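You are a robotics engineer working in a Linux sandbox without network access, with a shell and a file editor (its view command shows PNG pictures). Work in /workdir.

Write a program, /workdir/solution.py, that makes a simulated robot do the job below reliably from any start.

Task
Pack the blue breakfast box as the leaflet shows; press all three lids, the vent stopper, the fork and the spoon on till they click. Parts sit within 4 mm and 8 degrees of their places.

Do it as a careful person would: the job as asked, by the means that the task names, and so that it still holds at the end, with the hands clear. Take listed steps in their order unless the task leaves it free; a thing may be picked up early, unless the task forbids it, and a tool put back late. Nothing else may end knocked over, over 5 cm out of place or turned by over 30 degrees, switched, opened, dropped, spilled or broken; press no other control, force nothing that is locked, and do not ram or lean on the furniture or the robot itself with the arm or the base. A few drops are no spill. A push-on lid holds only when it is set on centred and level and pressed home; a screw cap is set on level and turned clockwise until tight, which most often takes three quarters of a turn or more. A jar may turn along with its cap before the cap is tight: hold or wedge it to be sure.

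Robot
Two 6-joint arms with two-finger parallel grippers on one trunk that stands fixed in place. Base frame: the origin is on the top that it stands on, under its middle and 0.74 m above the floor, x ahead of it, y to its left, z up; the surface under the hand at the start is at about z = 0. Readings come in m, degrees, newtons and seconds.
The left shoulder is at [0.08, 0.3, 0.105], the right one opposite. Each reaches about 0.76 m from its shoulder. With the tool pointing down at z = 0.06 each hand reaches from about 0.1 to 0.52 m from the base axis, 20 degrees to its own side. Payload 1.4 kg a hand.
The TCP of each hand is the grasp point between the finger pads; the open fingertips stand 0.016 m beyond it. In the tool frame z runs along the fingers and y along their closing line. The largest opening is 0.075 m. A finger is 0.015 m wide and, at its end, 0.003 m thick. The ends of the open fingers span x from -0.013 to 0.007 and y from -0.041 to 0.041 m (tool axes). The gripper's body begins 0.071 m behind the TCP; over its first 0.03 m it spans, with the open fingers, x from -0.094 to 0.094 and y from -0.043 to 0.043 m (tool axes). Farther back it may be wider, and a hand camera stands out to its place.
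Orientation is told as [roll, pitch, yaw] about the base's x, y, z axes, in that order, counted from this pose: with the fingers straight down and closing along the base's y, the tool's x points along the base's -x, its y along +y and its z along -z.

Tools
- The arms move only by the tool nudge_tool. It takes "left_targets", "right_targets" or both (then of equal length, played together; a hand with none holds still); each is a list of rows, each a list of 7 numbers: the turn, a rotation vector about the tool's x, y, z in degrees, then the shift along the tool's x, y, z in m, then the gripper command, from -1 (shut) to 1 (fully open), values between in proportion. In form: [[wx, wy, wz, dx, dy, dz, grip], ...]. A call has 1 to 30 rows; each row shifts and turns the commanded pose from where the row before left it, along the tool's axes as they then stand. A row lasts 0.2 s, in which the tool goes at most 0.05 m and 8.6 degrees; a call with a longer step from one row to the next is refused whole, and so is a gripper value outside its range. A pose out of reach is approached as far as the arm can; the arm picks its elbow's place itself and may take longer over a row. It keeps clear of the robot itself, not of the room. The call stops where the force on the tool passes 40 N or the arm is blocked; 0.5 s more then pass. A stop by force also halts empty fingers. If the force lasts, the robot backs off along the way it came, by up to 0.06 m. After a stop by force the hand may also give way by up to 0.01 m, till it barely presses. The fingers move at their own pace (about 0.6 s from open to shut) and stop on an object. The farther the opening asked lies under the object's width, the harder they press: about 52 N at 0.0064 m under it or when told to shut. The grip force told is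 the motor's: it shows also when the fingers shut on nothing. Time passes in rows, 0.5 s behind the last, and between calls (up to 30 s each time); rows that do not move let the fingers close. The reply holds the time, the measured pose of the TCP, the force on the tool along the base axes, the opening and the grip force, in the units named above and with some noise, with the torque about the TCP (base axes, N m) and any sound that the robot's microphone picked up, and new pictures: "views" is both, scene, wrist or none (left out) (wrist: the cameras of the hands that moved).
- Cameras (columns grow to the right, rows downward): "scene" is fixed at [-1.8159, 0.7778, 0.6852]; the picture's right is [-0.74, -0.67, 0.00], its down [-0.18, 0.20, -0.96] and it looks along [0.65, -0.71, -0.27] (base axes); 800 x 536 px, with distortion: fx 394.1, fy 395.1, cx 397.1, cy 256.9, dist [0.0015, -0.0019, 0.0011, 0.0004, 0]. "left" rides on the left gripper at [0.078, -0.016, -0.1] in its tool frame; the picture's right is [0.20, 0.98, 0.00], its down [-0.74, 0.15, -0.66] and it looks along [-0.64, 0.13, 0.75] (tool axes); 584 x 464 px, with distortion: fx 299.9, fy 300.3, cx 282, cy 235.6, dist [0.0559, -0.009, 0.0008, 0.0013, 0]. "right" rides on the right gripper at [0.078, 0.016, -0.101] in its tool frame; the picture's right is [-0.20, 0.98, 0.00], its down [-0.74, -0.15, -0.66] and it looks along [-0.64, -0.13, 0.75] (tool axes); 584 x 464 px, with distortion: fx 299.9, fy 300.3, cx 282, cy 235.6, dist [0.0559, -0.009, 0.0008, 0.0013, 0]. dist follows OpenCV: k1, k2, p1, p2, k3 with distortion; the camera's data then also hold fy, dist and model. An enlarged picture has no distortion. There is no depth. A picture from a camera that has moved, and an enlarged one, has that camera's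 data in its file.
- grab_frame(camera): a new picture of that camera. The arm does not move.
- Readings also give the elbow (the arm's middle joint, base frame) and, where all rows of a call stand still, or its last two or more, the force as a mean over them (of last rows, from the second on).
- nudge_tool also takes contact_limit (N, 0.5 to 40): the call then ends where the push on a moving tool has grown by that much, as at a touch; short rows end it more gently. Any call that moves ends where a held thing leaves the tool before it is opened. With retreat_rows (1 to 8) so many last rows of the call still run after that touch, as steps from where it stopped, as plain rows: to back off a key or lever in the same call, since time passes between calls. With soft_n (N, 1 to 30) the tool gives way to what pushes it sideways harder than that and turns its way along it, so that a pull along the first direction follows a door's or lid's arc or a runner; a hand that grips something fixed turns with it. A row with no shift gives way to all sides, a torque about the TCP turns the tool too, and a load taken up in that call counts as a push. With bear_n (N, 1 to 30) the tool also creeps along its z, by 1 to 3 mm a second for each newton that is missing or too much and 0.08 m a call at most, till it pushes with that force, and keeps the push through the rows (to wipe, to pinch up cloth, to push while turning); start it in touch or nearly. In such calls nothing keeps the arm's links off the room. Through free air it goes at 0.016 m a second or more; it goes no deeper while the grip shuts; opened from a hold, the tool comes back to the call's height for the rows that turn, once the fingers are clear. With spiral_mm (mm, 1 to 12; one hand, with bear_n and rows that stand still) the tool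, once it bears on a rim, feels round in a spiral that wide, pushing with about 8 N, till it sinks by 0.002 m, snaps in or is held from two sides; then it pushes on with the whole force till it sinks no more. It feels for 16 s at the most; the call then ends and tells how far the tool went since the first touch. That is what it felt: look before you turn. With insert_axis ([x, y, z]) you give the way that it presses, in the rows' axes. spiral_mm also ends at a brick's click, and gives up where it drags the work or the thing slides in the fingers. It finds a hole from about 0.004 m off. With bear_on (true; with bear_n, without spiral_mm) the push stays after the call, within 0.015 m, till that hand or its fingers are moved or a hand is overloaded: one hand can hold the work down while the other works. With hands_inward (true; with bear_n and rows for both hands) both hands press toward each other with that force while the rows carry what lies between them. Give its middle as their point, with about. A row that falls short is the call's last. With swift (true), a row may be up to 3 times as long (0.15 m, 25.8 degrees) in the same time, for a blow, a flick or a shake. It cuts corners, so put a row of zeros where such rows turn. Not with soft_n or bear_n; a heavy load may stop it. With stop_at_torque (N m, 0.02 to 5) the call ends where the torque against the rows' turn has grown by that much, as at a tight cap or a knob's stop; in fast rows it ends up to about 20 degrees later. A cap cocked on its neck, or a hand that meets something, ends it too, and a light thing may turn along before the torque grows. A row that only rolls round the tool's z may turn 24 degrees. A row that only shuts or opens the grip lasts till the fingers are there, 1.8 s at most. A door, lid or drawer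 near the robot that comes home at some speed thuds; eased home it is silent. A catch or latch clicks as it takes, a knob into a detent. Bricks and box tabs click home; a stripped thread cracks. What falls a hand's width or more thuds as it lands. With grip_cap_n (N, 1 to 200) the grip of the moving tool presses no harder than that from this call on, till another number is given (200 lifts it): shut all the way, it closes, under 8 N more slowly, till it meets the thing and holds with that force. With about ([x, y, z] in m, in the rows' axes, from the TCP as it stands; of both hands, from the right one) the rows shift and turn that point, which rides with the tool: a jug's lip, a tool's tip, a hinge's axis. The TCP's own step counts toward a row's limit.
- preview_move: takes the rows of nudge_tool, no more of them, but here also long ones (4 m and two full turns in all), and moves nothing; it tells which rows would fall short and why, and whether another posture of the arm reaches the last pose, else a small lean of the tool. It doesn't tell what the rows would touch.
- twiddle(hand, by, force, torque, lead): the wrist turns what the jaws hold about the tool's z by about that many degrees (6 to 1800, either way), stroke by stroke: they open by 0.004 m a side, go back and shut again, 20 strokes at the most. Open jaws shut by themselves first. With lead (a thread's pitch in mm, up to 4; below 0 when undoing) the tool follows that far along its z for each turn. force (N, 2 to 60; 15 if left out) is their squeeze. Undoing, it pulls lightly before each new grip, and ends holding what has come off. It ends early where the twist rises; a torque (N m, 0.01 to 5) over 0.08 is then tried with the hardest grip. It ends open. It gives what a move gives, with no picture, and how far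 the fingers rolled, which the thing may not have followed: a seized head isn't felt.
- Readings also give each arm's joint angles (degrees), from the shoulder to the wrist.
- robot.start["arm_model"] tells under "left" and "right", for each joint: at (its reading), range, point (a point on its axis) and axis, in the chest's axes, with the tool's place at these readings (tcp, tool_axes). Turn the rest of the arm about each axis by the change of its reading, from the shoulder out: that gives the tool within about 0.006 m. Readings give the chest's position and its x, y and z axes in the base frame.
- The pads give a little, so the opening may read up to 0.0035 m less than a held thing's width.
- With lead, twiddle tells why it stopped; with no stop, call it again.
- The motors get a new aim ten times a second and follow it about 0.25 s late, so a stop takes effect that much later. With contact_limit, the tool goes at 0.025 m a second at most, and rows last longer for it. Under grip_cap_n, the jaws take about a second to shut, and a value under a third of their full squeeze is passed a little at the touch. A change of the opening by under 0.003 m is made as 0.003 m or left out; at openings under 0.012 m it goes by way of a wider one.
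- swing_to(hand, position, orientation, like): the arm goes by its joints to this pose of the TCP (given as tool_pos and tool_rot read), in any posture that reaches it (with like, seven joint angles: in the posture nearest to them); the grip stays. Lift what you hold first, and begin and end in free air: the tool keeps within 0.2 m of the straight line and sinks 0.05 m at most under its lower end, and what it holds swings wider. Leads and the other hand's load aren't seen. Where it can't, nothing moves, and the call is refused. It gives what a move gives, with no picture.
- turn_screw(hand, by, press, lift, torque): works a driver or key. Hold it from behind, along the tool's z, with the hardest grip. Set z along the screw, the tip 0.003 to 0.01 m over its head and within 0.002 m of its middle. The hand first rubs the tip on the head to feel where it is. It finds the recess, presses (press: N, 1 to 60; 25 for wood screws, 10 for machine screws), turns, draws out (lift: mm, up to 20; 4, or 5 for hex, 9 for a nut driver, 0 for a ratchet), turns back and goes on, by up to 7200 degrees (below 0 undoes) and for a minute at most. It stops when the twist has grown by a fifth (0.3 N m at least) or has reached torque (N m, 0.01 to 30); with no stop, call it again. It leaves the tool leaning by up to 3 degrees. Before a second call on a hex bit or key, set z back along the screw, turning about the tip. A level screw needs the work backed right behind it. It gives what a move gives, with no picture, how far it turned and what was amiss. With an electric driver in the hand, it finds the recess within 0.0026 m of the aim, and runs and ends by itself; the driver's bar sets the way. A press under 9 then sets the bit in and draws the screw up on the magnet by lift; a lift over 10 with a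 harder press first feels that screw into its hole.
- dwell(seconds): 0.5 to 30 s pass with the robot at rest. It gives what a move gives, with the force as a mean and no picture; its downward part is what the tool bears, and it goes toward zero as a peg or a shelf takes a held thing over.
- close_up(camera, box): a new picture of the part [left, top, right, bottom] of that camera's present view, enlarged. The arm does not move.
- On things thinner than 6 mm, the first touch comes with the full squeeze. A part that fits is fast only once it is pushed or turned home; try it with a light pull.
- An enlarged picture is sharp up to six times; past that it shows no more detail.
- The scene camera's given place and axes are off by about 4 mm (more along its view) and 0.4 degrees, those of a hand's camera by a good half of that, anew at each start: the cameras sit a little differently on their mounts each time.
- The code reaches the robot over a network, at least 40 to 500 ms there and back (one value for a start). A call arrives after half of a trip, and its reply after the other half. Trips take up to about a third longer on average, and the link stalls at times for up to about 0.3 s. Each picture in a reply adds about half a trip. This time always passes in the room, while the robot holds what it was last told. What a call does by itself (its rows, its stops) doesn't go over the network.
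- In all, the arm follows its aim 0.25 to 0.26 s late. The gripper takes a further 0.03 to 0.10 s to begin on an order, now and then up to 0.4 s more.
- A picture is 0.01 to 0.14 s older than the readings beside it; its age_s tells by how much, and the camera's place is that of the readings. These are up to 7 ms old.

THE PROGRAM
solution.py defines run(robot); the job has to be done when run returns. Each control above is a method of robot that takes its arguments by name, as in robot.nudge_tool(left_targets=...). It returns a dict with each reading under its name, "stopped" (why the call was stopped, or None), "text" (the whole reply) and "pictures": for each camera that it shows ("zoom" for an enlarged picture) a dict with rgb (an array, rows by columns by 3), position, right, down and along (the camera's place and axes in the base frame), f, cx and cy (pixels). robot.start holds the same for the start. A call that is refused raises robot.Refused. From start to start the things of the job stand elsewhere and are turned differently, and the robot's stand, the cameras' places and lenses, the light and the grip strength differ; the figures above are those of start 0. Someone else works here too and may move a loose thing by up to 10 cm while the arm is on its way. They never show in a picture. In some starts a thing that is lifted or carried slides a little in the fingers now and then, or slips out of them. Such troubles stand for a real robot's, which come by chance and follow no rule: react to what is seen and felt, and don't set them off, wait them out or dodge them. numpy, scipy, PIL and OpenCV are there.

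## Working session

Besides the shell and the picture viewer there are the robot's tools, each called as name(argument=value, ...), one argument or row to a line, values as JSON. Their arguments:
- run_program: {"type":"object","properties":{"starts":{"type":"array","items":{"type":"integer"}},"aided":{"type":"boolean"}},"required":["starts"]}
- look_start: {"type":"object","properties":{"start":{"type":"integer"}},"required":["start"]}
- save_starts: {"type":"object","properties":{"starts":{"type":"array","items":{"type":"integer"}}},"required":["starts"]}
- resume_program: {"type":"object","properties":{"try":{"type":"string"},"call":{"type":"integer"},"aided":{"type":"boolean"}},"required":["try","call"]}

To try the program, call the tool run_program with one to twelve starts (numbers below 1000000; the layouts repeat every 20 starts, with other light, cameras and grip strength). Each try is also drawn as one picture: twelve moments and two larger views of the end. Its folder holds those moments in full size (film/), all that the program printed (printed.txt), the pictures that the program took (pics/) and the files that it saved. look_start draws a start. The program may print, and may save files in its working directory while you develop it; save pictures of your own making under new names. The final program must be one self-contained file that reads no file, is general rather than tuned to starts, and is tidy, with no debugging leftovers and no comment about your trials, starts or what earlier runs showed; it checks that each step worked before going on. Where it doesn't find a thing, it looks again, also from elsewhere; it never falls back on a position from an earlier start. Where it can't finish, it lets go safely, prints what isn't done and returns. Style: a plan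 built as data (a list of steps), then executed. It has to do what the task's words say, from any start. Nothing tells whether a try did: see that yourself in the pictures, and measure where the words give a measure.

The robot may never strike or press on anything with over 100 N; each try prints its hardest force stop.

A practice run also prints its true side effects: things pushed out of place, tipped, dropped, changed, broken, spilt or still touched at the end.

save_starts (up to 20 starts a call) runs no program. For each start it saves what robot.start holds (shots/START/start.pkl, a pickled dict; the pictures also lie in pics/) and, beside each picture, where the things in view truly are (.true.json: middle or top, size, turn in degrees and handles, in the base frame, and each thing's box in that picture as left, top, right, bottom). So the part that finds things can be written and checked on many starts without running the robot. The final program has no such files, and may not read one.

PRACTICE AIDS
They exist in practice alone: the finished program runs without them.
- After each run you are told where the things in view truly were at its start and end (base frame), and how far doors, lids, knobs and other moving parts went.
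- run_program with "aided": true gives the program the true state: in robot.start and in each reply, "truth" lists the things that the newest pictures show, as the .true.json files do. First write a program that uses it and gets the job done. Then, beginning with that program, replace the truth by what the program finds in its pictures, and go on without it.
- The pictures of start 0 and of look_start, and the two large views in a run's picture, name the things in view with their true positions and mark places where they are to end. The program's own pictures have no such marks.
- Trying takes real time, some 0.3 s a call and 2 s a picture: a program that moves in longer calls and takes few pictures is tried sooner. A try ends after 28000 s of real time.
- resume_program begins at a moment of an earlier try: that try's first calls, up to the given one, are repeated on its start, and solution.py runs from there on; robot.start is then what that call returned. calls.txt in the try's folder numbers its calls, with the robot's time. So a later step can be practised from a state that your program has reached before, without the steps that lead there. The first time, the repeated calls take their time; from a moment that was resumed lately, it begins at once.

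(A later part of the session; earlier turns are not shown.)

```bash
cd /workdir; cat src/d_parts.py src/d_tint.py src/e_view.py src/f_calib.py
```

```text
def slab(length, width, radius, low, high, steps=4):
    return prism(ring(length, width, radius, 0, steps=steps), low, high)


def plate(length):
    """A divider's plate, with its chamfered corners."""
    side = ((length / 2 - 2, 0), (length / 2, 2), (length / 2, 43.6), (length / 2 - 2, 45.6))
    return np.array([(x, sign * y, z) for x in (-1.5, 1.5) for sign in (1, -1) for y, z in side])


@cache
def sandwich(width):
    return Shape([np.vstack([slab(96.8, width, 5, 1.5, 29.5, 2), slab(93.8, width - 3, 4, 0, 31, 2)])], smooth=True)


def mirrored(*solids):
    """The solids and their mirror images in y."""
    return [np.array(solid, float) * [1, side, 1] for solid in solids for side in (1, -1)]


def cuts(*levels):
    """A finger's solids from its (z, back, thickness) levels."""
    faces = [block((back, 7), (0, thickness), [z]) for z, back, thickness in levels]
    return [np.vstack(pair) for pair in zip(faces, faces[1:])]


FINGER = cuts((16, -6, 3), (-15, -33, 8.5), (-38, -54, 20), (-44, -76, 24), (-60, -98, 36), (-85, -98, 45))
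FINGERS = [Shape([solid * [1, side, 1] for solid in FINGER]) for side in (1, -1)]
PALM = Shape([block((-92, 10), (-60, 60), (-100, -65))], spacing=8)
BRACKET = Shape([block((-75, 98), (-43, 43), (-125, -85)), block((-80, -5), (-38, 38), (-205, -125))], spacing=10)
LINK = Shape([lathe((80, 0), (80, 130), steps=8)], spacing=50)
TIP = np.vstack([block((-5.6, 5.55), (37.5, 40.25), [14.75]), block((-27.6, 5.8), (37.6, 44.5), [-10.25])])
FINGERTIPS = Shape(mirrored(TIP), spacing=1.0, keep=lambda a, b: max(a[2], b[2]) > 0)


def hand_shapes(tool, opening):
    return [(FINGERS[0], tool @ shift(y=opening / 2)), (FINGERS[1], tool @ shift(y=-opening / 2)), (PALM, tool)]


BOX = Shape([block((-93, 93), (-59, 59), (0, 4)), block((93.2, 95.6), (-56, 56), (0, 56)),
             block((-95.6, -93.2), (-56, 56), (0, 56)), block((89.5, 94), (-5.5, 5.5), (0, 52)),
             *mirrored(block((-90, 90), (59.2, 61.6), (0, 56)), block((14.5, 25.5), (55.5, 60), (0, 52)),
                       *(prism([(88 * s, 59.2), (90 * s, 61.6), (95.6 * s, 56), (93.2 * s, 54)], 0, 56) for s in (1, -1)))],
            outline=[slab(191.2, 123.2, 8, 14, 56)], mouth=ring(186.4, 118.4, 5.6, 56), spacing=4,
            keep=lambda a, b: max(a[2], b[2]) > 50)
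LONG_DIVIDER = Shape([plate(116), *mirrored(block((0, 5.5), (2, 5), (0, 45)))], outline=[plate(116)])
SHORT_DIVIDER = Shape([plate(70)])
POT = Shape([lathe((38.2, 0), (42.1, 2), (42.3, 35.8))], loops=[oval(38, 38, 35.8)])
POT_LID = Shape([lathe((48.3, 0), (48.3, 9.5), (47.8, 10.1), (46.8, 10.3))], loops=[oval(43.5, 43.5, 0)])
SANDWICH = sandwich(43.3)
FORK_PRINT = np.array([(-68.5, -3.3), (19, -3.3), (35.2, -12.2), (42, -12.2), (42, 12.2), (35.2, 12.2), (19, 3.3), (-68.5, 3.3)])
LID_PLATE = slab(199.1, 131.3, 8.5, 0, 11.1)
BOX_LID = Shape([LID_PLATE, bar((-30, 30), (-6, 6), (10, 31), 1),
                 *mirrored(*(block((x - 3, x + 3), (33.7, 52.3), (11, 22)) for x in (-57, 12)))], outline=[LID_PLATE],
                loops=[oval(48.8, 29.6, 11.1, 43.9, 43), np.c_[FORK_PRINT - [0, 43], [11.1] * 8], oval(8.8, 8.8, 11.1, 74, steps=12)])
STOPPER = Shape([lathe((18.4, 5), (18.4, 15), (17.2, 16.4), (14.4, 17)), lathe((8, 0), (8, 5), steps=12)], spacing=1.5)
STEM = bar((-68.5, 20), (-6, 6), (0, 9), 0.8)
FORK = Shape([STEM, prism(np.vstack(mirrored([(19, 5, 0), (35.5, 12.2, 0), (68.5, 11, 0)])), 2.5, 6.5)],
             smooth=True, spacing=2.5, keep=lambda a, b: min(a[0], b[0]) < 60)
SPOON = Shape([STEM, np.vstack([oval(48.5, 30, 8.5, 44), oval(48.5, 30, 7, 44), oval(29, 18, 2, 44)])], smooth=True, spacing=2.5)
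BOARD = Shape([slab(300, 300, 15, 0, 10)], spacing=8, smooth=True)
LEAFLET = Shape([np.vstack([block((-96.5, 96.5), (-210, 210), [0]), block((44, 50), (-210, 210), [265])])], spacing=10)
HOLDER = Shape([block((-9, 9), (-5, 5), (0, 16))])
RAIL = Shape([block((-3, 3), (-32, 32), (-8, 0))])
POLE = Shape([lathe((120, 0), (120, 90), steps=12), lathe((90, 0), (90, 600), steps=12)], spacing=20)
FOOT = Shape([block((-45, 45), (-105, 105), (0, 22)), block((-45, 45), (-45, 45), (0, 120))], spacing=10)


UPRIGHT, ON_SIDE, ON_BACK, OVER = (0, 0, 0), (0, 90, 0), (0, -90, 0), (180, 0, 0)


@dataclass(eq=False)
class Kind:
    """What things of one kind have in common; lengths in mm and angles in degrees.

    period: the turn after which it is the same, in rad (0 if round).
    floor, level: the usual height of its underside, and the height over that at which it is looked for.
    grips: for each way that it can lie: where the fingertips go, the turn of their closing line from y, and the width there.
    squeeze: the grip's most force in N.
    shut: for a soft thing, the opening that the fingers are shut to.
    lean: how far it may lean.
    reach: how far from a first guess its edges are looked for.
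    marks: pairs of points that differ in lightness unless it is half a turn off.
    stands: the fixtures that it rests in at first.
    rolls: how far the closing line may slope.
    sure: the match below which it is looked at more closely.
    sway: how far it may swing in the fingers when it slides.
    """
    shape: Shape
    period: float
    floor: float
    level: float
    grips: dict = field(default_factory=lambda: {UPRIGHT: []})
    squeeze: float = 200
    shut: float = 0
    lean: float = 0.3
    reach: float = 12
    marks: tuple = ()
    stands: tuple = ()
    rolls: tuple = (0,)
    sure: float = 0.5
    sway: float = 10

    @cached_property
    def rests(self):
        """Its poses on a floor, upright first."""
        rests = [turn(np.radians(side)) @ shift(z=-self.shape.middle[2]) for side in self.grips]
        return [shift(z=-apply(T, self.shape.corners)[:, 2].min()) @ T for T in rests]

    @property
    def stable(self):
        """Whether it stands on its own."""
        return np.ptp(self.shape.corners, axis=0)[:2].min() > 10 * MM

    def period_at(self, rest):
        return self.period if abs(rest[2, 2]) > 0.5 else WHOLE

    def tilts(self, T):
        """How far a pose is tilted from each of the rests."""
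        ups = np.array([rest[2, :3] for rest in self.rests])
        return np.arccos((ups @ T[2, :3]).clip(-1, 1)) if self.period else np.abs(np.arccos(ups[:, 2]) - lean_of(T))

    def rest_of(self, T):
        """The number of the rest that is nearest to a pose."""
        return int(self.tilts(T).argmin())


def round_grips(width, upright, lying, over, along=0):
    """Grips across a round thing, from the height of the fingertips for each way that it lies."""
    return {UPRIGHT: [((0, 0, upright), 0, width)], ON_SIDE: [((along, 0, lying), 0, width)],
            OVER: [((0, 0, over), 0, width)]}


def streak(start, end, aside):
    """Points along a line, each paired with one beside it."""
    line = np.linspace(start, end, 8)
    return np.stack([line, line + aside], axis=1) * MM


HALF, WHOLE = np.pi, 2 * np.pi
SLOTS = [streak((91, 0, 25), (91, 0, 50), (0, aside, 0)) for aside in (14, -14)] + [
    streak((20, y, 25), (20, y, 50), (aside, 0, 0)) for y in (-57, 57) for aside in (14, -14)]
RIBS = [streak((3.5, y, 45), (5, y, 45), (0, 4 * y, 0)) for y in (-3.5, 3.5)] + [
    streak((5.7, y, 10), (5.7, y, 40), (0, 3, 0)) for y in range(-9, 9, 3)]
PRINTS = [streak((30, 43, 11), (58, 43, 11), (0, -21, 0)), streak((72, 0, 11), (76, 0, 11), (0, 12, 0))]
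CUTLERY_GRIPS = {UPRIGHT: [((-20, 0, z), 0, 12) for z in (0, 3)]}
RAILS = [(RAIL, shift(x * MM)) for x in (-55, 15)]
KINDS = {
    'leaflet': Kind(LEAFLET, HALF, 0, 0, reach=25),
    'board': Kind(BOARD, HALF / 2, 0, 10),
    'box': Kind(BOX, WHOLE, 0, 40, marks=SLOTS),
    'long divider': Kind(LONG_DIVIDER, WHOLE, 10, 45, {UPRIGHT: [((0, y, 31), 90, 3) for y in (-22, 22)]}, reach=3, marks=RIBS,
                         stands=[(HOLDER, shift(y=y * MM)) for y in (-35, 35)], sure=1),
    'short divider': Kind(SHORT_DIVIDER, HALF, 10, 45, {UPRIGHT: [((0, y, 31), 90, 3) for y in (0, -10, 10)]}, reach=3,
                          stands=[(HOLDER, shift(y=y * MM)) for y in (-21, 21)], sure=1),
    'pot': Kind(POT, 0, 5, 20, round_grips(41, 23, 16, 20), 10, lean=8, sure=0.85),
    'pot lid': Kind(POT_LID, 0, 5, 7, round_grips(48, 3.5, 19, 3.5), lean=8, sure=0.8),
    'sandwich': Kind(SANDWICH, HALF, 5, 25, {UPRIGHT: [((x, 0, 21), 0, 43) for x in (0, -10, 10)]}, 2, 38, lean=8,
                     rolls=(0, -8, 8, -16, 16)),
    'box lid': Kind(BOX_LID, WHOLE, 8, 10, {UPRIGHT: [((0, 0, 15), 0, 12)]}, lean=4, marks=PRINTS),
    'stopper': Kind(STOPPER, 0, 2, 12, round_grips(18, 8, 4.5, 8.5, 2.5), lean=8, reach=8, sure=1, sway=0.5),
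    'fork': Kind(FORK, WHOLE, 18, 5, CUTLERY_GRIPS, lean=1, stands=RAILS),
    'spoon': Kind(SPOON, WHOLE, 18, 5, CUTLERY_GRIPS, lean=1, stands=RAILS),
}


# ------------------------------------------------------------------- colours

GREYS = ('dark', 'grey', 'pale', 'white')


def is_wood(rgb):
    red, green, blue = np.moveaxis(rgb.astype(np.float32) + 1, -1, 0)
    return (red > 1.2 * blue) & (red < 2.6 * blue) & (green > 0.55 * red) & (green < 0.92 * red) & (red > 50)


def likeness(rgb, wood, colour):
    """How much each pixel looks like the colour, judged against the wood in the same camera."""
    r, g, b = np.moveaxis(np.log((cv2.GaussianBlur(rgb, (0, 0), 0.7) + np.float32(4)) / np.float32(wood + 4)), -1, 0)
    red, yellow, light = r - g, g - b, g
    warm, hue = red + yellow, yellow - red
    grey = ramp(warm, -0.12, -0.25) * ramp(warm, -1.05, -0.9)
    orange = ramp(red - 0.35 * yellow, 0.08, 0.15) * ramp(red, 0.08, 0.18)
    return {
        'wood': lambda: is_wood(rgb),
        'dark': lambda: ramp(light, -0.2, -0.8),
        'grey': lambda: grey * ramp(hue, 0.45, 0.3),
        'pale': lambda: grey * ramp(light - np.minimum(warm + 0.5, 0) * 2, -0.55, -0.2),
        'white': lambda: grey * ramp(light, -0.1, 0.2),
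        'ridge': lambda: grey * ramp(light - cv2.morphologyEx(light, cv2.MORPH_OPEN, np.ones((11, 11))), 0.05, 0.3),
        'warm': lambda: ramp(warm, -0.3, -0.1) * ramp(light, -1.6, -1.2),
        'blue': lambda: ramp(warm, -0.55, -0.8),
        'green': lambda: ramp(hue, 0.3, 0.55) * ramp(red, -0.08, -0.18),
        'red': lambda: ramp(hue, -0.3, -0.55),
        'orange': lambda: orange * ramp(hue, -0.38, -0.22),
        'toast': lambda: ramp(hue, 0.04, 0.09) * ramp(yellow, -0.06, 0) * ramp(red, -0.28, -0.18) * (1 - orange),
    }[colour]()


# ------------------------------------------------------------------ pictures

class View:
    """An undistorted picture from a hand camera."""

    def __init__(self, model, q, opening, picture):
        self.model, self.q, self.opening = model, q, opening
        self.rgb = cv2.GaussianBlur(picture['rgb'], (0, 0), 0.6)
        self.f, self.centre = picture['f'], np.array([picture['cx'], picture['cy']])
        self.size = np.array(self.rgb.shape[1::-1])
        self.masks, self.load, self.calibrated = {}, [], False
        self.place(model.tool(self.q) @ model.mount)

    def place(self, camera):
        self.camera, self.eye = camera, camera[:3, 3]
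        self.tool = camera @ inverse(self.model.mount)

    def pixels(self, points):
        local = (points - self.eye) @ self.camera[:3, :3]
        return local[..., :2] / np.maximum(local[..., 2:], 1e-3) * self.f + self.centre

    def rays(self, pixels):
        """The ways to these pixels, in the camera's axes."""
        return np.c_[(pixels - self.centre) / self.f, np.ones(len(pixels))]

    def sample(self, image, points):
        """An image's values at a table of points."""
        return cv2.remap(image, self.pixels(points).astype(np.float32), None, cv2.INTER_LINEAR,
                         borderMode=cv2.BORDER_REPLICATE)

    def shows(self, points, screens, margin=1.5 * MM):
        """Which points are in the picture and clear of the screens, given as (shape, pose)."""
        pixels = self.pixels(points)
        shown = ((pixels > 4) & (pixels < self.size - 5)).all(1)
        for shape, T in screens:
            local = inverse(T)
            shown[shown] = ~shape.hides(apply(local, self.eye)[0], apply(local, points[shown]), margin)
        return shown

    def hand(self):
        return hand_shapes(self.tool, self.opening) + self.load

    def mask(self, colour):
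        """How much each pixel looks like the colour, from 0 to 1."""
        if colour not in self.masks:
            self.masks[colour] = (255 * likeness(self.rgb, self.model.wood, colour)).astype(np.uint8)
        return self.masks[colour].astype(np.float32) / 255


@dataclass
class Guess:
    """A shape's pose, with its doubt about and along the axes of a frame."""
    shape: Shape
    colour: str
    pose: np.ndarray
    doubt: np.ndarray
    frame: np.ndarray = None
    seen: float = 0.0
    match: float = 0.0
    covariance: np.ndarray = None

    @property
    def middle(self):
        return apply(self.pose, self.shape.middle)[0]

    def covers(self, point):
        return self.shape.distance(apply(inverse(self.pose), point))[0] < 10 * MM


def doubt(lean, yaw, side, height):
    """A doubt from its values in degrees and mm."""
    return np.array([lean * DEG, lean * DEG, yaw * DEG, side * MM, side * MM, height * MM])


def trace(view, guess, screens, reach):
    """Looks for the guess's edges within reach.

    Gives the edge points on the shape, the planes through the eye on which they
    were found, the weight and precision of each, and whether its colour is right.
    """
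    shape, T = guess.shape, guess.pose
    index, outward, outer = shape.edges(apply(inverse(T), view.eye)[0], 5 / view.f)
    coarse = reach > 3 * MM
    keep = view.shows(apply(T, shape.points[index]), screens) & (outer | (not coarse))
    if keep.sum() < 3:
        return None
    index, outward, outer = index[keep], outward[keep] @ T[:3, :3].T, outer[keep]
    points, along = apply(T, shape.points[index]), shape.tangents[index] @ T[:3, :3].T
    ray = points - view.eye
    pixel = norm(ray) / view.f
    span = np.maximum(reach, 4.5 * pixel)
    steps = np.linspace(-1, 1, 29)
    lines = points[:, None] + (span[:, None] * steps)[..., None] * outward[:, None]
    colours = sum(view.sample(view.rgb, lines + side * along[:, None]).astype(np.float32)
                  for side in (-0.7 * MM, 0, 0.7 * MM)) / 3
    like = view.sample(view.mask(guess.colour), lines)
    change = gaussian_filter1d(colours, 1.4, axis=1, order=1) / (colours.mean((1, 2), keepdims=True) + 30)
    if guess.colour not in GREYS:
        change[outer] -= 0.8 * change[outer].mean(2, keepdims=True)
    edge = norm(change)
    drop = np.maximum(-gaussian_filter1d(like, 2.0, axis=1, order=1) * 5, 0)
    signal = drop if coarse else edge
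    score = signal if coarse else signal * np.where(outer[:, None], 20 + 40 * drop, 20 - 15 * drop)
    peak = (signal >= np.roll(signal, 1, 1)) & (signal > np.roll(signal, -1, 1)) & (np.abs(steps) < 0.9)
    best = (peak * score * np.exp(-1.5 * steps ** 2)).argmax(1).clip(1, len(steps) - 2)
    before, top, after = (signal[np.arange(len(best)), best + i] for i in (-1, 0, 1))
    offset = steps[best] + (after - before) / np.maximum(2 * top - before - after, 1e-6) / 28
    planes = unit(outward - (offset.clip(-1, 1) * span / (ray * ray).sum(1))[:, None] * ray)
    lengths = shape.lengths[index] * norm(np.cross(along, unit(ray)))
    found = ramp(score[np.arange(len(best)), best], 0.1, 0.5) * peak.any(1)
    precision = np.hypot(0.3 * reach, 0.6 * pixel)
    right = np.where(outer, like[:, 6:12].max(1), np.nan)
    return shape.points[index], planes @ view.camera[:3, :3], lengths, found, precision, right


def fit(views, guesses, screens=(), reach=10 * MM, loose=(), hand=True):
    """Moves the guesses, and the loose views, until the edges lie on those seen.

    Each has seven unknowns: its turn, its shift and how much larger its outline looks than it is.
    """
    frames = [shift(*g.middle) if g.frame is None else g.frame for g in guesses]
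    frames += [frames[0]] * len(loose)
    doubts = np.c_[[g.doubt for g in guesses] + [doubt(0.6, 0.6, 6, 4)] * len(loose), [0.25 * MM] * len(frames)].ravel()
    homes = [g.pose for g in guesses] + [v.camera for v in loose]
    errors = np.zeros((len(frames), 7))
    reaches = [r for r in reach * 0.6 ** np.arange(9) if r > 1.2 * MM] + [1.2 * MM, 1 * MM]
    for reach in reaches:
        traces = []
        for view, (i, guess) in product(views, enumerate(guesses)):
            others = [(g.shape, g.pose) for g in guesses if g is not guess] + (view.hand() if hand else [])
            traces.append((view, i, trace(view, guess, others + list(screens), reach)))
        for _ in range(3):
            normal, pull = np.diag(doubts ** -2), -errors.ravel() / doubts ** 2
            tally = np.zeros((len(guesses), 4))
            for view, i, (local, planes, lengths, found, precision, right) in (t for t in traces if t[2]):
                points, planes, outer = apply(guesses[i].pose, local), planes @ view.camera[:3, :3].T, np.isfinite(right)
                miss = (planes * (points - view.eye)).sum(1) + outer * errors[i, 6]
                slope = np.zeros((len(points), len(frames), 7))
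                slope[:, i, 6] = outer
                for k, sign in [(i, 1)] + [(len(guesses) + n, -1) for n, v in enumerate(loose) if v is view]:
                    axes, origin = frames[k][:3, :3], frames[k][:3, 3] + frames[k][:3, :3] @ errors[k, 3:6]
                    slope[:, k, :6] = sign * np.c_[np.cross(points - origin, planes) @ axes, planes @ axes]
                slope = slope.reshape(len(points), -1)
                weight = found * lengths / (8 * MM) / (precision ** 2 + miss ** 2)
                normal += slope.T @ (weight[:, None] * slope)
                pull -= slope.T @ (weight * miss)
                tally[i] += [lengths.sum(), lengths @ (found * (np.abs(miss) < 2 * precision)), lengths @ outer, np.nansum(lengths * right)]
            for k, step in enumerate(np.linalg.solve(normal, pull).reshape(-1, 7)):
                errors[k] = np.r_[rotvec(turn(step[:3]) @ turn(errors[k, :3])), errors[k, 3:] + step[3:]]
                moved = frames[k] @ untwist(errors[k, :6]) @ inverse(frames[k]) @ homes[k]
                if k < len(guesses):
                    guesses[k].pose = moved
                else:
                    loose[k - len(guesses)].place(moved)
    for i, (guess, (seen, found, outer, right)) in enumerate(zip(guesses, tally)):
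        guess.seen, guess.match = seen, found / (seen + 1e-9) * (right + 1e-9) / (outer + 1e-9)
        guess.covariance = np.linalg.inv(normal)[7 * i:7 * i + 6, 7 * i:7 * i + 6]


# --------------------------------------------------------------- calibration

def grain(view):
    """Features of the wood: their places on the table, their rays and their descriptors."""
    size, step = 720, 1 * MM
    corner = view.eye[:2] + 0.12 * view.camera[:2, 2] - size * step / 2
    to_rays = inverse(view.camera)[:3] @ [[step, 0, corner[0]], [0, step, corner[1]], [0, 0, 0], [0, 0, 1]]
    to_pixels = np.array([[view.f, 0, view.centre[0]], [0, view.f, view.centre[1]], [0, 0, 1]]) @ to_rays
    wood = cv2.erode(is_wood(cv2.GaussianBlur(view.rgb, (0, 0), 2)).astype(np.float32), np.ones((5, 5)))
    grey, wood = (cv2.warpPerspective(image, to_pixels, (size, size), flags=cv2.INTER_CUBIC | cv2.WARP_INVERSE_MAP)
                  for image in (np.log(view.rgb.sum(2, dtype=np.float32) + 10), wood))
    rows, columns = np.ogrid[:size, :size]
    wood = ((wood > 0.9) & (to_rays[2, 0] * columns + to_rays[2, 1] * rows + to_rays[2, 2] > 0.05)).astype(np.float32)
    grey -= cv2.GaussianBlur(grey * wood, (0, 0), 8) / (cv2.GaussianBlur(wood, (0, 0), 8) + 1e-4)
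    keys, descriptors = cv2.SIFT_create(1200, contrastThreshold=0.01, edgeThreshold=14).detectAndCompute(
        np.clip(128 + 700 * grey * wood, 0, 255).astype(np.uint8), cv2.erode(wood, np.ones((7, 7))).astype(np.uint8))
    spots = np.array([k.pt for k in keys]).reshape(-1, 2)
    rays = np.c_[spots, np.ones(len(spots))] @ to_rays.T
    return spots * step + corner, rays / rays[:, 2:], descriptors


def common_grain(views):
    """Spots of the table seen twice: the numbers of the two views and the two rays."""
    features, matcher, pairs = [grain(view) for view in views], cv2.BFMatcher(), []
    for (i, first), (j, second) in combinations(enumerate(features), 2):
        near = cdist(first[0], second[0]) < 0.08
        if near.sum() < 100:
            continue
        best = matcher.knnMatch(first[2], second[2], k=2, mask=near.astype(np.uint8))
        both = np.array([(m[0].queryIdx, m[0].trainIdx) for m in best
                         if len(m) == 2 and m[0].distance < 0.8 * m[1].distance])
        if len(both) >= 16:
            agree = cv2.findHomography(first[0][both[:, 0]], second[0][both[:, 1]], cv2.RANSAC, 1.2 * MM)[1]
            both = both[agree.ravel() > 0]
        if len(both) >= 16:
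            pairs += [(i, j, first[1][a], second[1][b]) for a, b in both[::1 + len(both) // 40]]
    return [np.array(column) for column in zip(*pairs)]


def mount_by_fingers(views):
    """The mount's error as the open fingertips show it, and the root of its weight."""
    view = copy(views[0])
    view.rgb, view.masks = np.mean([v.rgb for v in views], axis=0).astype(np.uint8), {}
    tips = Guess(FINGERTIPS, 'dark', view.tool, Model.DOUBT[12:18], view.camera)
    fit([view], [tips], reach=7 * MM, hand=False)
    mount = inverse(tips.pose) @ view.camera
    weight = np.linalg.inv(tips.covariance) - np.diag(tips.doubt ** -2 * 0.999)
    return twist(inverse(view.model.told_mount) @ mount), np.linalg.cholesky(weight).T * (tips.match > 0.3)


def calibrate(sets):
    """Fits each arm's model to its set of views, so that all agree on the table's grain."""
    views, models = sum(sets, []), [own[0].model for own in sets]
    for model, own in zip(models, sets):
        colours = np.vstack([v.rgb[::4, ::4].reshape(-1, 3) for v in own])
        model.wood = np.median(colours[is_wood(colours)], axis=0)
    fingers = [mount_by_fingers(own) for own in sets]
    first, second, first_rays, second_rays = common_grain(views) or [np.zeros(0, int)] * 2 + [np.zeros((0, 3))] * 2
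    count = len(models) * len(Model.USUAL)

    def cameras(x):
        for model, errors in zip(models, x[:count].reshape(len(models), -1)):
            model.set(Model.USUAL + Model.DOUBT * errors)
        T = np.concatenate([m.tool(np.array([v.q for v in own])) @ m.mount for m, own in zip(models, sets)])
        own = x[count:].reshape(-1, 6) * doubt(0.08, 0.1, 0.4, 0.4)
        T[:, :3, :3] = Rotation.from_rotvec(own[:, :3]).as_matrix() @ T[:, :3, :3]
        T[:, :3, 3] += own[:, 3:]
        return T

    def misses(x):
        T = cameras(x)
        ways = np.einsum('nij,nj->ni', T[first, :3, :3], first_rays)
        spots = T[first, :3, 3] - ways * T[first, 2, 3:] / ways[:, 2:]
        seen = np.einsum('nji,nj->ni', T[second, :3, :3], spots - T[second, :3, 3])
        miss = (seen / seen[:, 2:] - second_rays)[:, :2].ravel() / 0.0015
        mounts = [root @ (m.errors[12:18] - mount) for m, (mount, root) in zip(models, fingers)]
        return np.concatenate([miss / (1 + miss ** 2 / 4) ** 0.33, x, *mounts])

    x = least_squares(misses, np.zeros(count + 6 * len(views)), max_nfev=30, ftol=1e-4).x
    for view, camera in zip(views, cameras(x)):
        view.place(camera)
        view.calibrated = True
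```

```bash
cd /workdir; cat src/g_world.py; cat dev/stub.py; cat dev/resume.txt
```

```text
# ------------------------------------------------------------- finding things

CELL = 3 * MM
CORNER, CELLS = np.array([-0.09, -0.75]), (270, 500)
FLOORS = np.array([0, 10]) * MM
CLUTTER = 50 * MM


@dataclass(eq=False)
class Thing:
    name: str
    kind: Kind
    colour: str
    pose: np.ndarray = None
    parent: 'Thing' = None
    seat: np.ndarray = None
    lost: bool = False
    doubtful: bool = True
    taken: bool = False

    @property
    def root(self):
        return self.parent.root if self.parent else self

    @property
    def base(self):
        """The large thing that this is, or that it sits in."""
        return self if self.kind.shape.radius > 0.1 else self.parent.base

    @property
    def middle(self):
        return apply(self.pose, self.kind.shape.middle)[0]

    @property
    def stands(self):
        """The fixtures that it rests in, until it is first taken."""
        return [(shape, self.pose @ T) for shape, T in self.kind.stands if not self.taken]

    def join(self, parent, seat):
        """Makes it a part of the parent; its seat is kept in the frame of the large thing that this sits in."""
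        self.parent, self.seat = parent, seat if parent is parent.base else parent.seat @ seat


def plan_map(views, colour, z, screens=()):
    """How well the views agree that the colour is at height z, for each cell of the table."""
    total, weights = np.zeros((2, *CELLS[::-1]), np.float32)
    rows, columns = np.ogrid[:CELLS[1], :CELLS[0]]
    for view in views:
        to_rays = inverse(view.camera)[:3] @ [[CELL, 0, CORNER[0]], [0, CELL, CORNER[1]], [0, 0, z], [0, 0, 1]]
        to_pixels = np.array([[view.f, 0, view.centre[0]], [0, view.f, view.centre[1]], [0, 0, 1]]) @ to_rays
        free = np.ones(view.size[::-1], np.float32)
        for shape, T in view.hand() + list(screens):
            for solid in shape.solids:
                cv2.fillConvexPoly(free, cv2.convexHull(view.pixels(apply(T, solid)).astype(np.int32)), 0)
        like, free = (cv2.warpPerspective(image, to_pixels, CELLS, flags=cv2.INTER_LINEAR | cv2.WARP_INVERSE_MAP)
                      for image in (cv2.blur(view.mask(colour), (3, 3)), cv2.erode(free, np.ones((7, 7)))))
        depth = to_rays[2, 0] * columns + to_rays[2, 1] * rows + to_rays[2, 2]
        away = np.hypot(columns * CELL + CORNER[0] - view.eye[0], rows * CELL + CORNER[1] - view.eye[1])
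        weight = free * (depth > 0.02) / (1 + (away / 0.3) ** 4)
        total += like * weight
        weights += weight
    return total / (weights + 0.05)


def footprint(shape, T, corner=CORNER, size=CELLS):
    """The cells that a shape covers."""
    image = np.zeros(size[::-1], np.float32)
    for solid in [shape.corners] if shape is BOX else shape.solids:
        outline = np.round((apply(T, solid)[:, :2] - corner) / CELL * 16).astype(np.int32)
        cv2.fillConvexPoly(image, cv2.convexHull(outline), 1, shift=4)
    return image


def cells(points):
    """The rows and columns of the cells under the points."""
    index = ((points[..., :2] - CORNER) / CELL).astype(int).clip(0, np.array(CELLS) - 1)
    return index[..., 1], index[..., 0]


def headroom(relief, points):
    """For each set of points, its least height over the relief."""
    return (points[..., 2] - relief[cells(points)]).min(-1)


def seeds(votes, shape, rest, period, count):
    """The poses at which the shape's footprint fits the votes best."""
    size = int(shape.radius / CELL) + 7
    yaws = np.linspace(-period / 2, period / 2, int(period * shape.radius / (8 * MM)) + 1, endpoint=False)
    best, best_yaw = np.zeros((2, *votes.shape), np.float32)
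    for yaw in yaws:
        inside = footprint(shape, spin(2, yaw) @ rest, -size * CELL, (2 * size + 1,) * 2)
        around = cv2.dilate(inside, np.ones((9, 9))) - cv2.dilate(inside, np.ones((3, 3)))
        score = cv2.filter2D(votes, -1, inside / inside.sum() - 0.7 * around / around.sum(), borderType=cv2.BORDER_CONSTANT)
        best_yaw[score > best] = yaw
        best = np.maximum(best, score)
    found, top = [], best.max()
    while len(found) < count and best.max() > max(0.12, top / 3):
        row, column = np.unravel_index(best.argmax(), best.shape)
        found.append(shift(*CORNER + CELL * np.array([column, row])) @ spin(2, best_yaw[row, column]) @ rest)
        cv2.circle(best, (int(column), int(row)), max(size // 2, 8), 0, -1)
    return found


def nearest(views, point, count=5):
    """The views that show the point from closest by."""
    shown = [v for v in views if v.shows(point[None], [(PALM, v.tool)])[0] and norm(v.eye - point) < 0.55]
    return sorted(shown, key=lambda v: norm(v.eye - point) / v.f)[:count]


def contrast(views, kind, T):
    """How much the pairs of marks differ in lightness; on a thin plate they show from one side only."""
    total, screens = 0, [] if kind.stable else [(kind.shape, T)]
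    for view, pairs in product(views, kind.marks):
        points = apply(T, pairs)
        shown = view.shows(points.reshape(-1, 3), view.hand() + screens, -0.5 * MM).reshape(-1, 2).all(1)
        light = np.log(view.sample(view.rgb, points).sum(2, dtype=float) + 30)
        total += abs(shown @ (light[:, 0] - light[:, 1])) * view.f / norm(view.eye - points[0, 0])
    return total


def merit(guess, demand=0.7):
    """A match counts for less where little of the shape was seen."""
    return guess.match * guess.seen / (guess.seen + demand * guess.shape.radius)


class World:
    """The things on the table and where they are thought to be."""

    def __init__(self, things):
        self.things = {name: Thing(name, KINDS[kind], colour) for name, kind, colour in things}
        self.fixtures = []
        self.table, self.bare, self.clutter = np.zeros((3, *CELLS[::-1]), np.float32)

    def __getitem__(self, name):
        return self.things[name]

    def shapes(self, *without):
        placed = [t for t in self.things.values() if t.pose is not None]
        return sum((t.stands for t in placed), self.fixtures) + [(t.kind.shape, t.pose) for t in placed if t not in without]

    def take(self, thing):
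        """Parts a thing from what it rests in."""
        self.fixtures += thing.stands
        thing.taken, thing.parent = True, None

    def family(self, thing):
        """The thing and all that is packed together with it."""
        return [other for other in self.things.values() if other.root is thing.root]

    def move(self, thing, T):
        """Gives a thing a new pose and carries its family along."""
        for other in self.family(thing):
            if other is not thing:
                other.pose = T @ inverse(thing.pose) @ other.pose
        thing.pose = T

    def over_box(self, point, margin=15 * MM):
        box = self['box'].pose
        return box is not None and (np.abs(apply(inverse(box), point)[0]) < BOX.high + [margin, margin, 0.1]).all()

    def tint(self, thing, T):
        """The colour to look for at the pose T; the box's light takes the yellow out of toast."""
        return 'warm' if thing.colour == 'toast' and self.over_box(T[:3, 3]) else thing.colour

    def screens(self, *without):
        return [(shape, T) for shape, T in self.shapes(*without) if shape not in (BOARD, FOOT, HOLDER, RAIL)]

    def boards(self):
        return sum((footprint(*item) for item in self.shapes() if item[0] is BOARD), np.zeros_like(self.table)) > 0

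    def survey(self, views):
        """Maps the table and looks for all things that have not been found."""
        self.bare = cv2.morphologyEx((plan_map(views, 'wood', 0) > 0.7).astype(np.uint8), cv2.MORPH_OPEN, np.ones((9, 9)))
        self.table = cv2.fillConvexPoly(np.zeros_like(self.table), cv2.convexHull(cv2.findNonZero(self.bare)), 1)
        self.table = cv2.erode(self.table, np.ones((11, 11)))
        for large, small in ((1, 0.25), (0.25, 0.1), (0.1, 0.04), (0.04, 0)):
            self.search([t for t in self.things.values() if t.pose is None and large > t.kind.shape.radius > small], views)
        for thing in self.things.values():
            thing.lost = thing.pose is None and thing.kind.shape not in (BOARD, LEAFLET)
        unknown = self.table * (1 - self.bare) * (sum(footprint(*item) for item in self.shapes()) == 0)
        self.clutter = cv2.dilate(cv2.morphologyEx(unknown, cv2.MORPH_OPEN, np.ones((15, 15))), np.ones((9, 9)))

    def search(self, things, views, refuted=()):
        """Looks all over the views, except at the refuted points, for the things; gives those that were found."""
        lost = [other for thing in things for other in self.family(thing)]
        tried = {key: [g for g in self.candidates(thing, views, lost)
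                       if merit(g, 4) > 0.2 and all(norm(g.middle - point) > 15 * MM for point in refuted)]
                 for key, thing in {(t.kind, t.colour): t for t in things}.items()}
        found = []
        for colour in sorted({t.colour for t in things}):
            rivals = [t for t in things if t.colour == colour]
            choices = [{t: g for t, g in zip(rivals, guesses) if g} for guesses in product(*(tried[t.kind, colour] + [None] for t in rivals))]
            choices = [c for c in choices if not any(a.covers(b.middle) or b.covers(a.middle) for a, b in combinations(c.values(), 2))]
            for thing, guess in max(choices, key=lambda c: sum(merit(g, 4) ** 2 for g in c.values())).items():
                self.move(thing, self.way_round(thing, guess.pose, views))
                found.append(thing)
        for thing in found:
            guess = self.measure(thing, views, thing.pose, 3 * MM, self.family(thing))
            guess = guess if thing.parent else self.settle(thing, views, guess)
            self.move(thing, guess.pose)
            thing.doubtful = bool(thing.kind.grips[UPRIGHT]) and (guess.match < thing.kind.sure or lean_of(thing.pose) > 30 * DEG)
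            note('search', thing.name, thing.pose[:3, 3] * 1000, lean_of(thing.pose) / DEG, guess)
        return found

    def way_round(self, thing, T, views):
        """T or T half a turn round, whichever the thing's marks speak for."""
        ways = [T, T @ spin(2, HALF)] if thing.kind.marks else [T]
        if len(self.family(thing)) > 1:
            return max(ways, key=lambda T: T[:3, 0] @ thing.pose[:3, 0])
        near = nearest(views, apply(T, thing.kind.shape.middle)[0], 8)
        return max(ways, key=lambda T: contrast(near, thing.kind, T))

    def candidates(self, thing, views, lost):
        kind = thing.kind
        floor = thing.pose[2, 3] if thing.parent else kind.floor * MM
        prints = [(shape, T) for shape, T in self.shapes(*lost) if shape is LEAFLET]
        votes = plan_map(views, 'ridge' if kind.reach < 5 else thing.colour, floor + kind.level * MM, prints) * self.table
        if kind.stands and not thing.lost:
            votes *= self.boards()
        for other in self.things.values():
            if other not in lost and other.pose is not None and other.kind.shape is not BOARD:
                if other.colour == thing.colour or other.kind.shape is LEAFLET:
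                    votes *= 1 - cv2.dilate(footprint(other.kind.shape, other.pose), np.ones((5, 5)))
        return [self.measure(thing, views, shift(z=floor) @ T, kind.reach * MM, lost)
                for T in seeds(votes, kind.shape, np.eye(4), HALF if kind.marks else kind.period, 6 if kind.stable else 10)]

    def measure(self, thing, views, T, reach, without):
        """Fits a thing to the views, beginning at the pose T."""
        kind = thing.kind
        guess = Guess(kind.shape, self.tint(thing, T), T, doubt(kind.lean, 10, 20, 1 + min(kind.lean * 2, 5)))
        return self.fitted(guess, views, reach, without)

    def fitted(self, guess, views, reach, without):
        """Fits a guess to the nearest views, of which those that were not calibrated may give a little."""
        near = [copy(view) for view in (views if guess.shape.radius > 0.2 else nearest(views, guess.middle))]
        fit(near, [guess], self.screens(*without), reach, [view for view in near if not view.calibrated])
        return guess

    def orient(self, thing, views):
        """Fits a thing to close views in each way that it may lie; gives the best fit."""
        kind = thing.kind
        starts, unsure = [thing.pose], [t for t in self.things.values() if t is thing or t.doubtful and t.kind.grips[UPRIGHT]]
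        if not kind.stable:
            starts += [thing.pose @ shift(y=y * MM) for y in range(-180, 181, 8)]
        elif not kind.period:
            starts += [shift(*thing.middle) @ spin(2, yaw) @ pose(rest[:3, :3]) @ shift(*-kind.shape.middle)
                       for rest in kind.rests for yaw in np.arange(0, kind.period_at(rest) or 0.1, 45 * DEG)]
        guesses = [self.measure(thing, views, T, kind.reach * MM, unsure) for T in starts]
        guesses = [max(same, key=merit) for rest in range(len(kind.rests))
                   if (same := [g for g in guesses if kind.rest_of(g.pose) == rest])]
        guesses = [self.settle(thing, views, self.measure(thing, views, g.pose, 3 * MM, unsure)) for g in guesses]
        note('orient', thing.name, *[w for g in guesses for w in (lean_of(g.pose) / DEG, g)])
        return max(guesses, key=lambda g: g.seen * (g.match - 0.4) * (1.1 if kind.rest_of(g.pose) == 0 else 1))

    def settle(self, thing, views, guess):
        """The guess laid flat on the nearest floor, if that fits the views about as well."""
        kind, shape = thing.kind, thing.kind.shape
        rest = kind.rests[kind.rest_of(guess.pose)]
        axis = 0 if abs(rest[2, 2]) > 0.5 else 2
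        T = spin(2, yaw_of(guess.pose[:, axis:]) - yaw_of(rest[:, axis:])) @ rest
        offset = guess.middle - apply(T, shape.middle)[0]
        boxed = shape.radius < 0.1 and self.over_box(guess.middle, 0)
        floors = self['box'].pose[2:3, 3] + 4 * MM if boxed else np.r_[FLOORS, [kind.floor * MM] * bool(kind.stands)]
        likely = FLOORS[int(self.boards()[cells(guess.middle)])]
        offset[2] = floors[np.argmin(np.abs(floors - offset[2]) - 5 * MM * (floors == likely))]
        flat = self.fitted(Guess(shape, guess.colour, shift(*offset) @ T, doubt(0.05, 5, 5, 0.3)), views, 5 * MM, [thing])
        return flat if flat.match > guess.match - 0.04 and shape.radius < 0.2 else guess

    def relief(self, thing):
        """The height of what stands on each cell of the table, but for the thing."""
        known = [footprint(shape, T) * apply(T, shape.corners)[:, 2].max() for shape, T in self.shapes(thing)]
        return np.max(known + [self.clutter * CLUTTER], axis=0)

    def spots(self, thing, rest):
        """Poses in which a thing could be laid on a free, flat piece of the table or a board."""
        shape, size = thing.kind.shape, int(thing.kind.shape.radius / CELL) + 8
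        boards = self.boards()
        free = sum(footprint(*item) for item in self.shapes(thing) if item[0] is not BOARD) == 0
        found = []
        for T in spin(2, np.arange(0, thing.kind.period_at(rest) or 0.1, 30 * DEG)) @ rest:
            room = cv2.dilate(footprint(shape, T, -size * CELL, (2 * size + 1,) * 2), np.ones((9, 9))).astype(np.uint8)
            for floor, flat in zip(FLOORS, (~boards & (self.bare > 0), boards)):
                fits = cv2.erode((flat & free).astype(np.uint8), room)[::8, ::8]
                found += [shift(*CORNER + 8 * CELL * cell, floor) @ T for cell in np.argwhere(fits.T)]
        return np.array(found).reshape(-1, 4, 4)
import sys; sys.path.insert(0,'/workdir/dev')
from wrap import run
075_start135 426 1
065_start115 361 1
075_start138 446 1
075_start146 34 2
```

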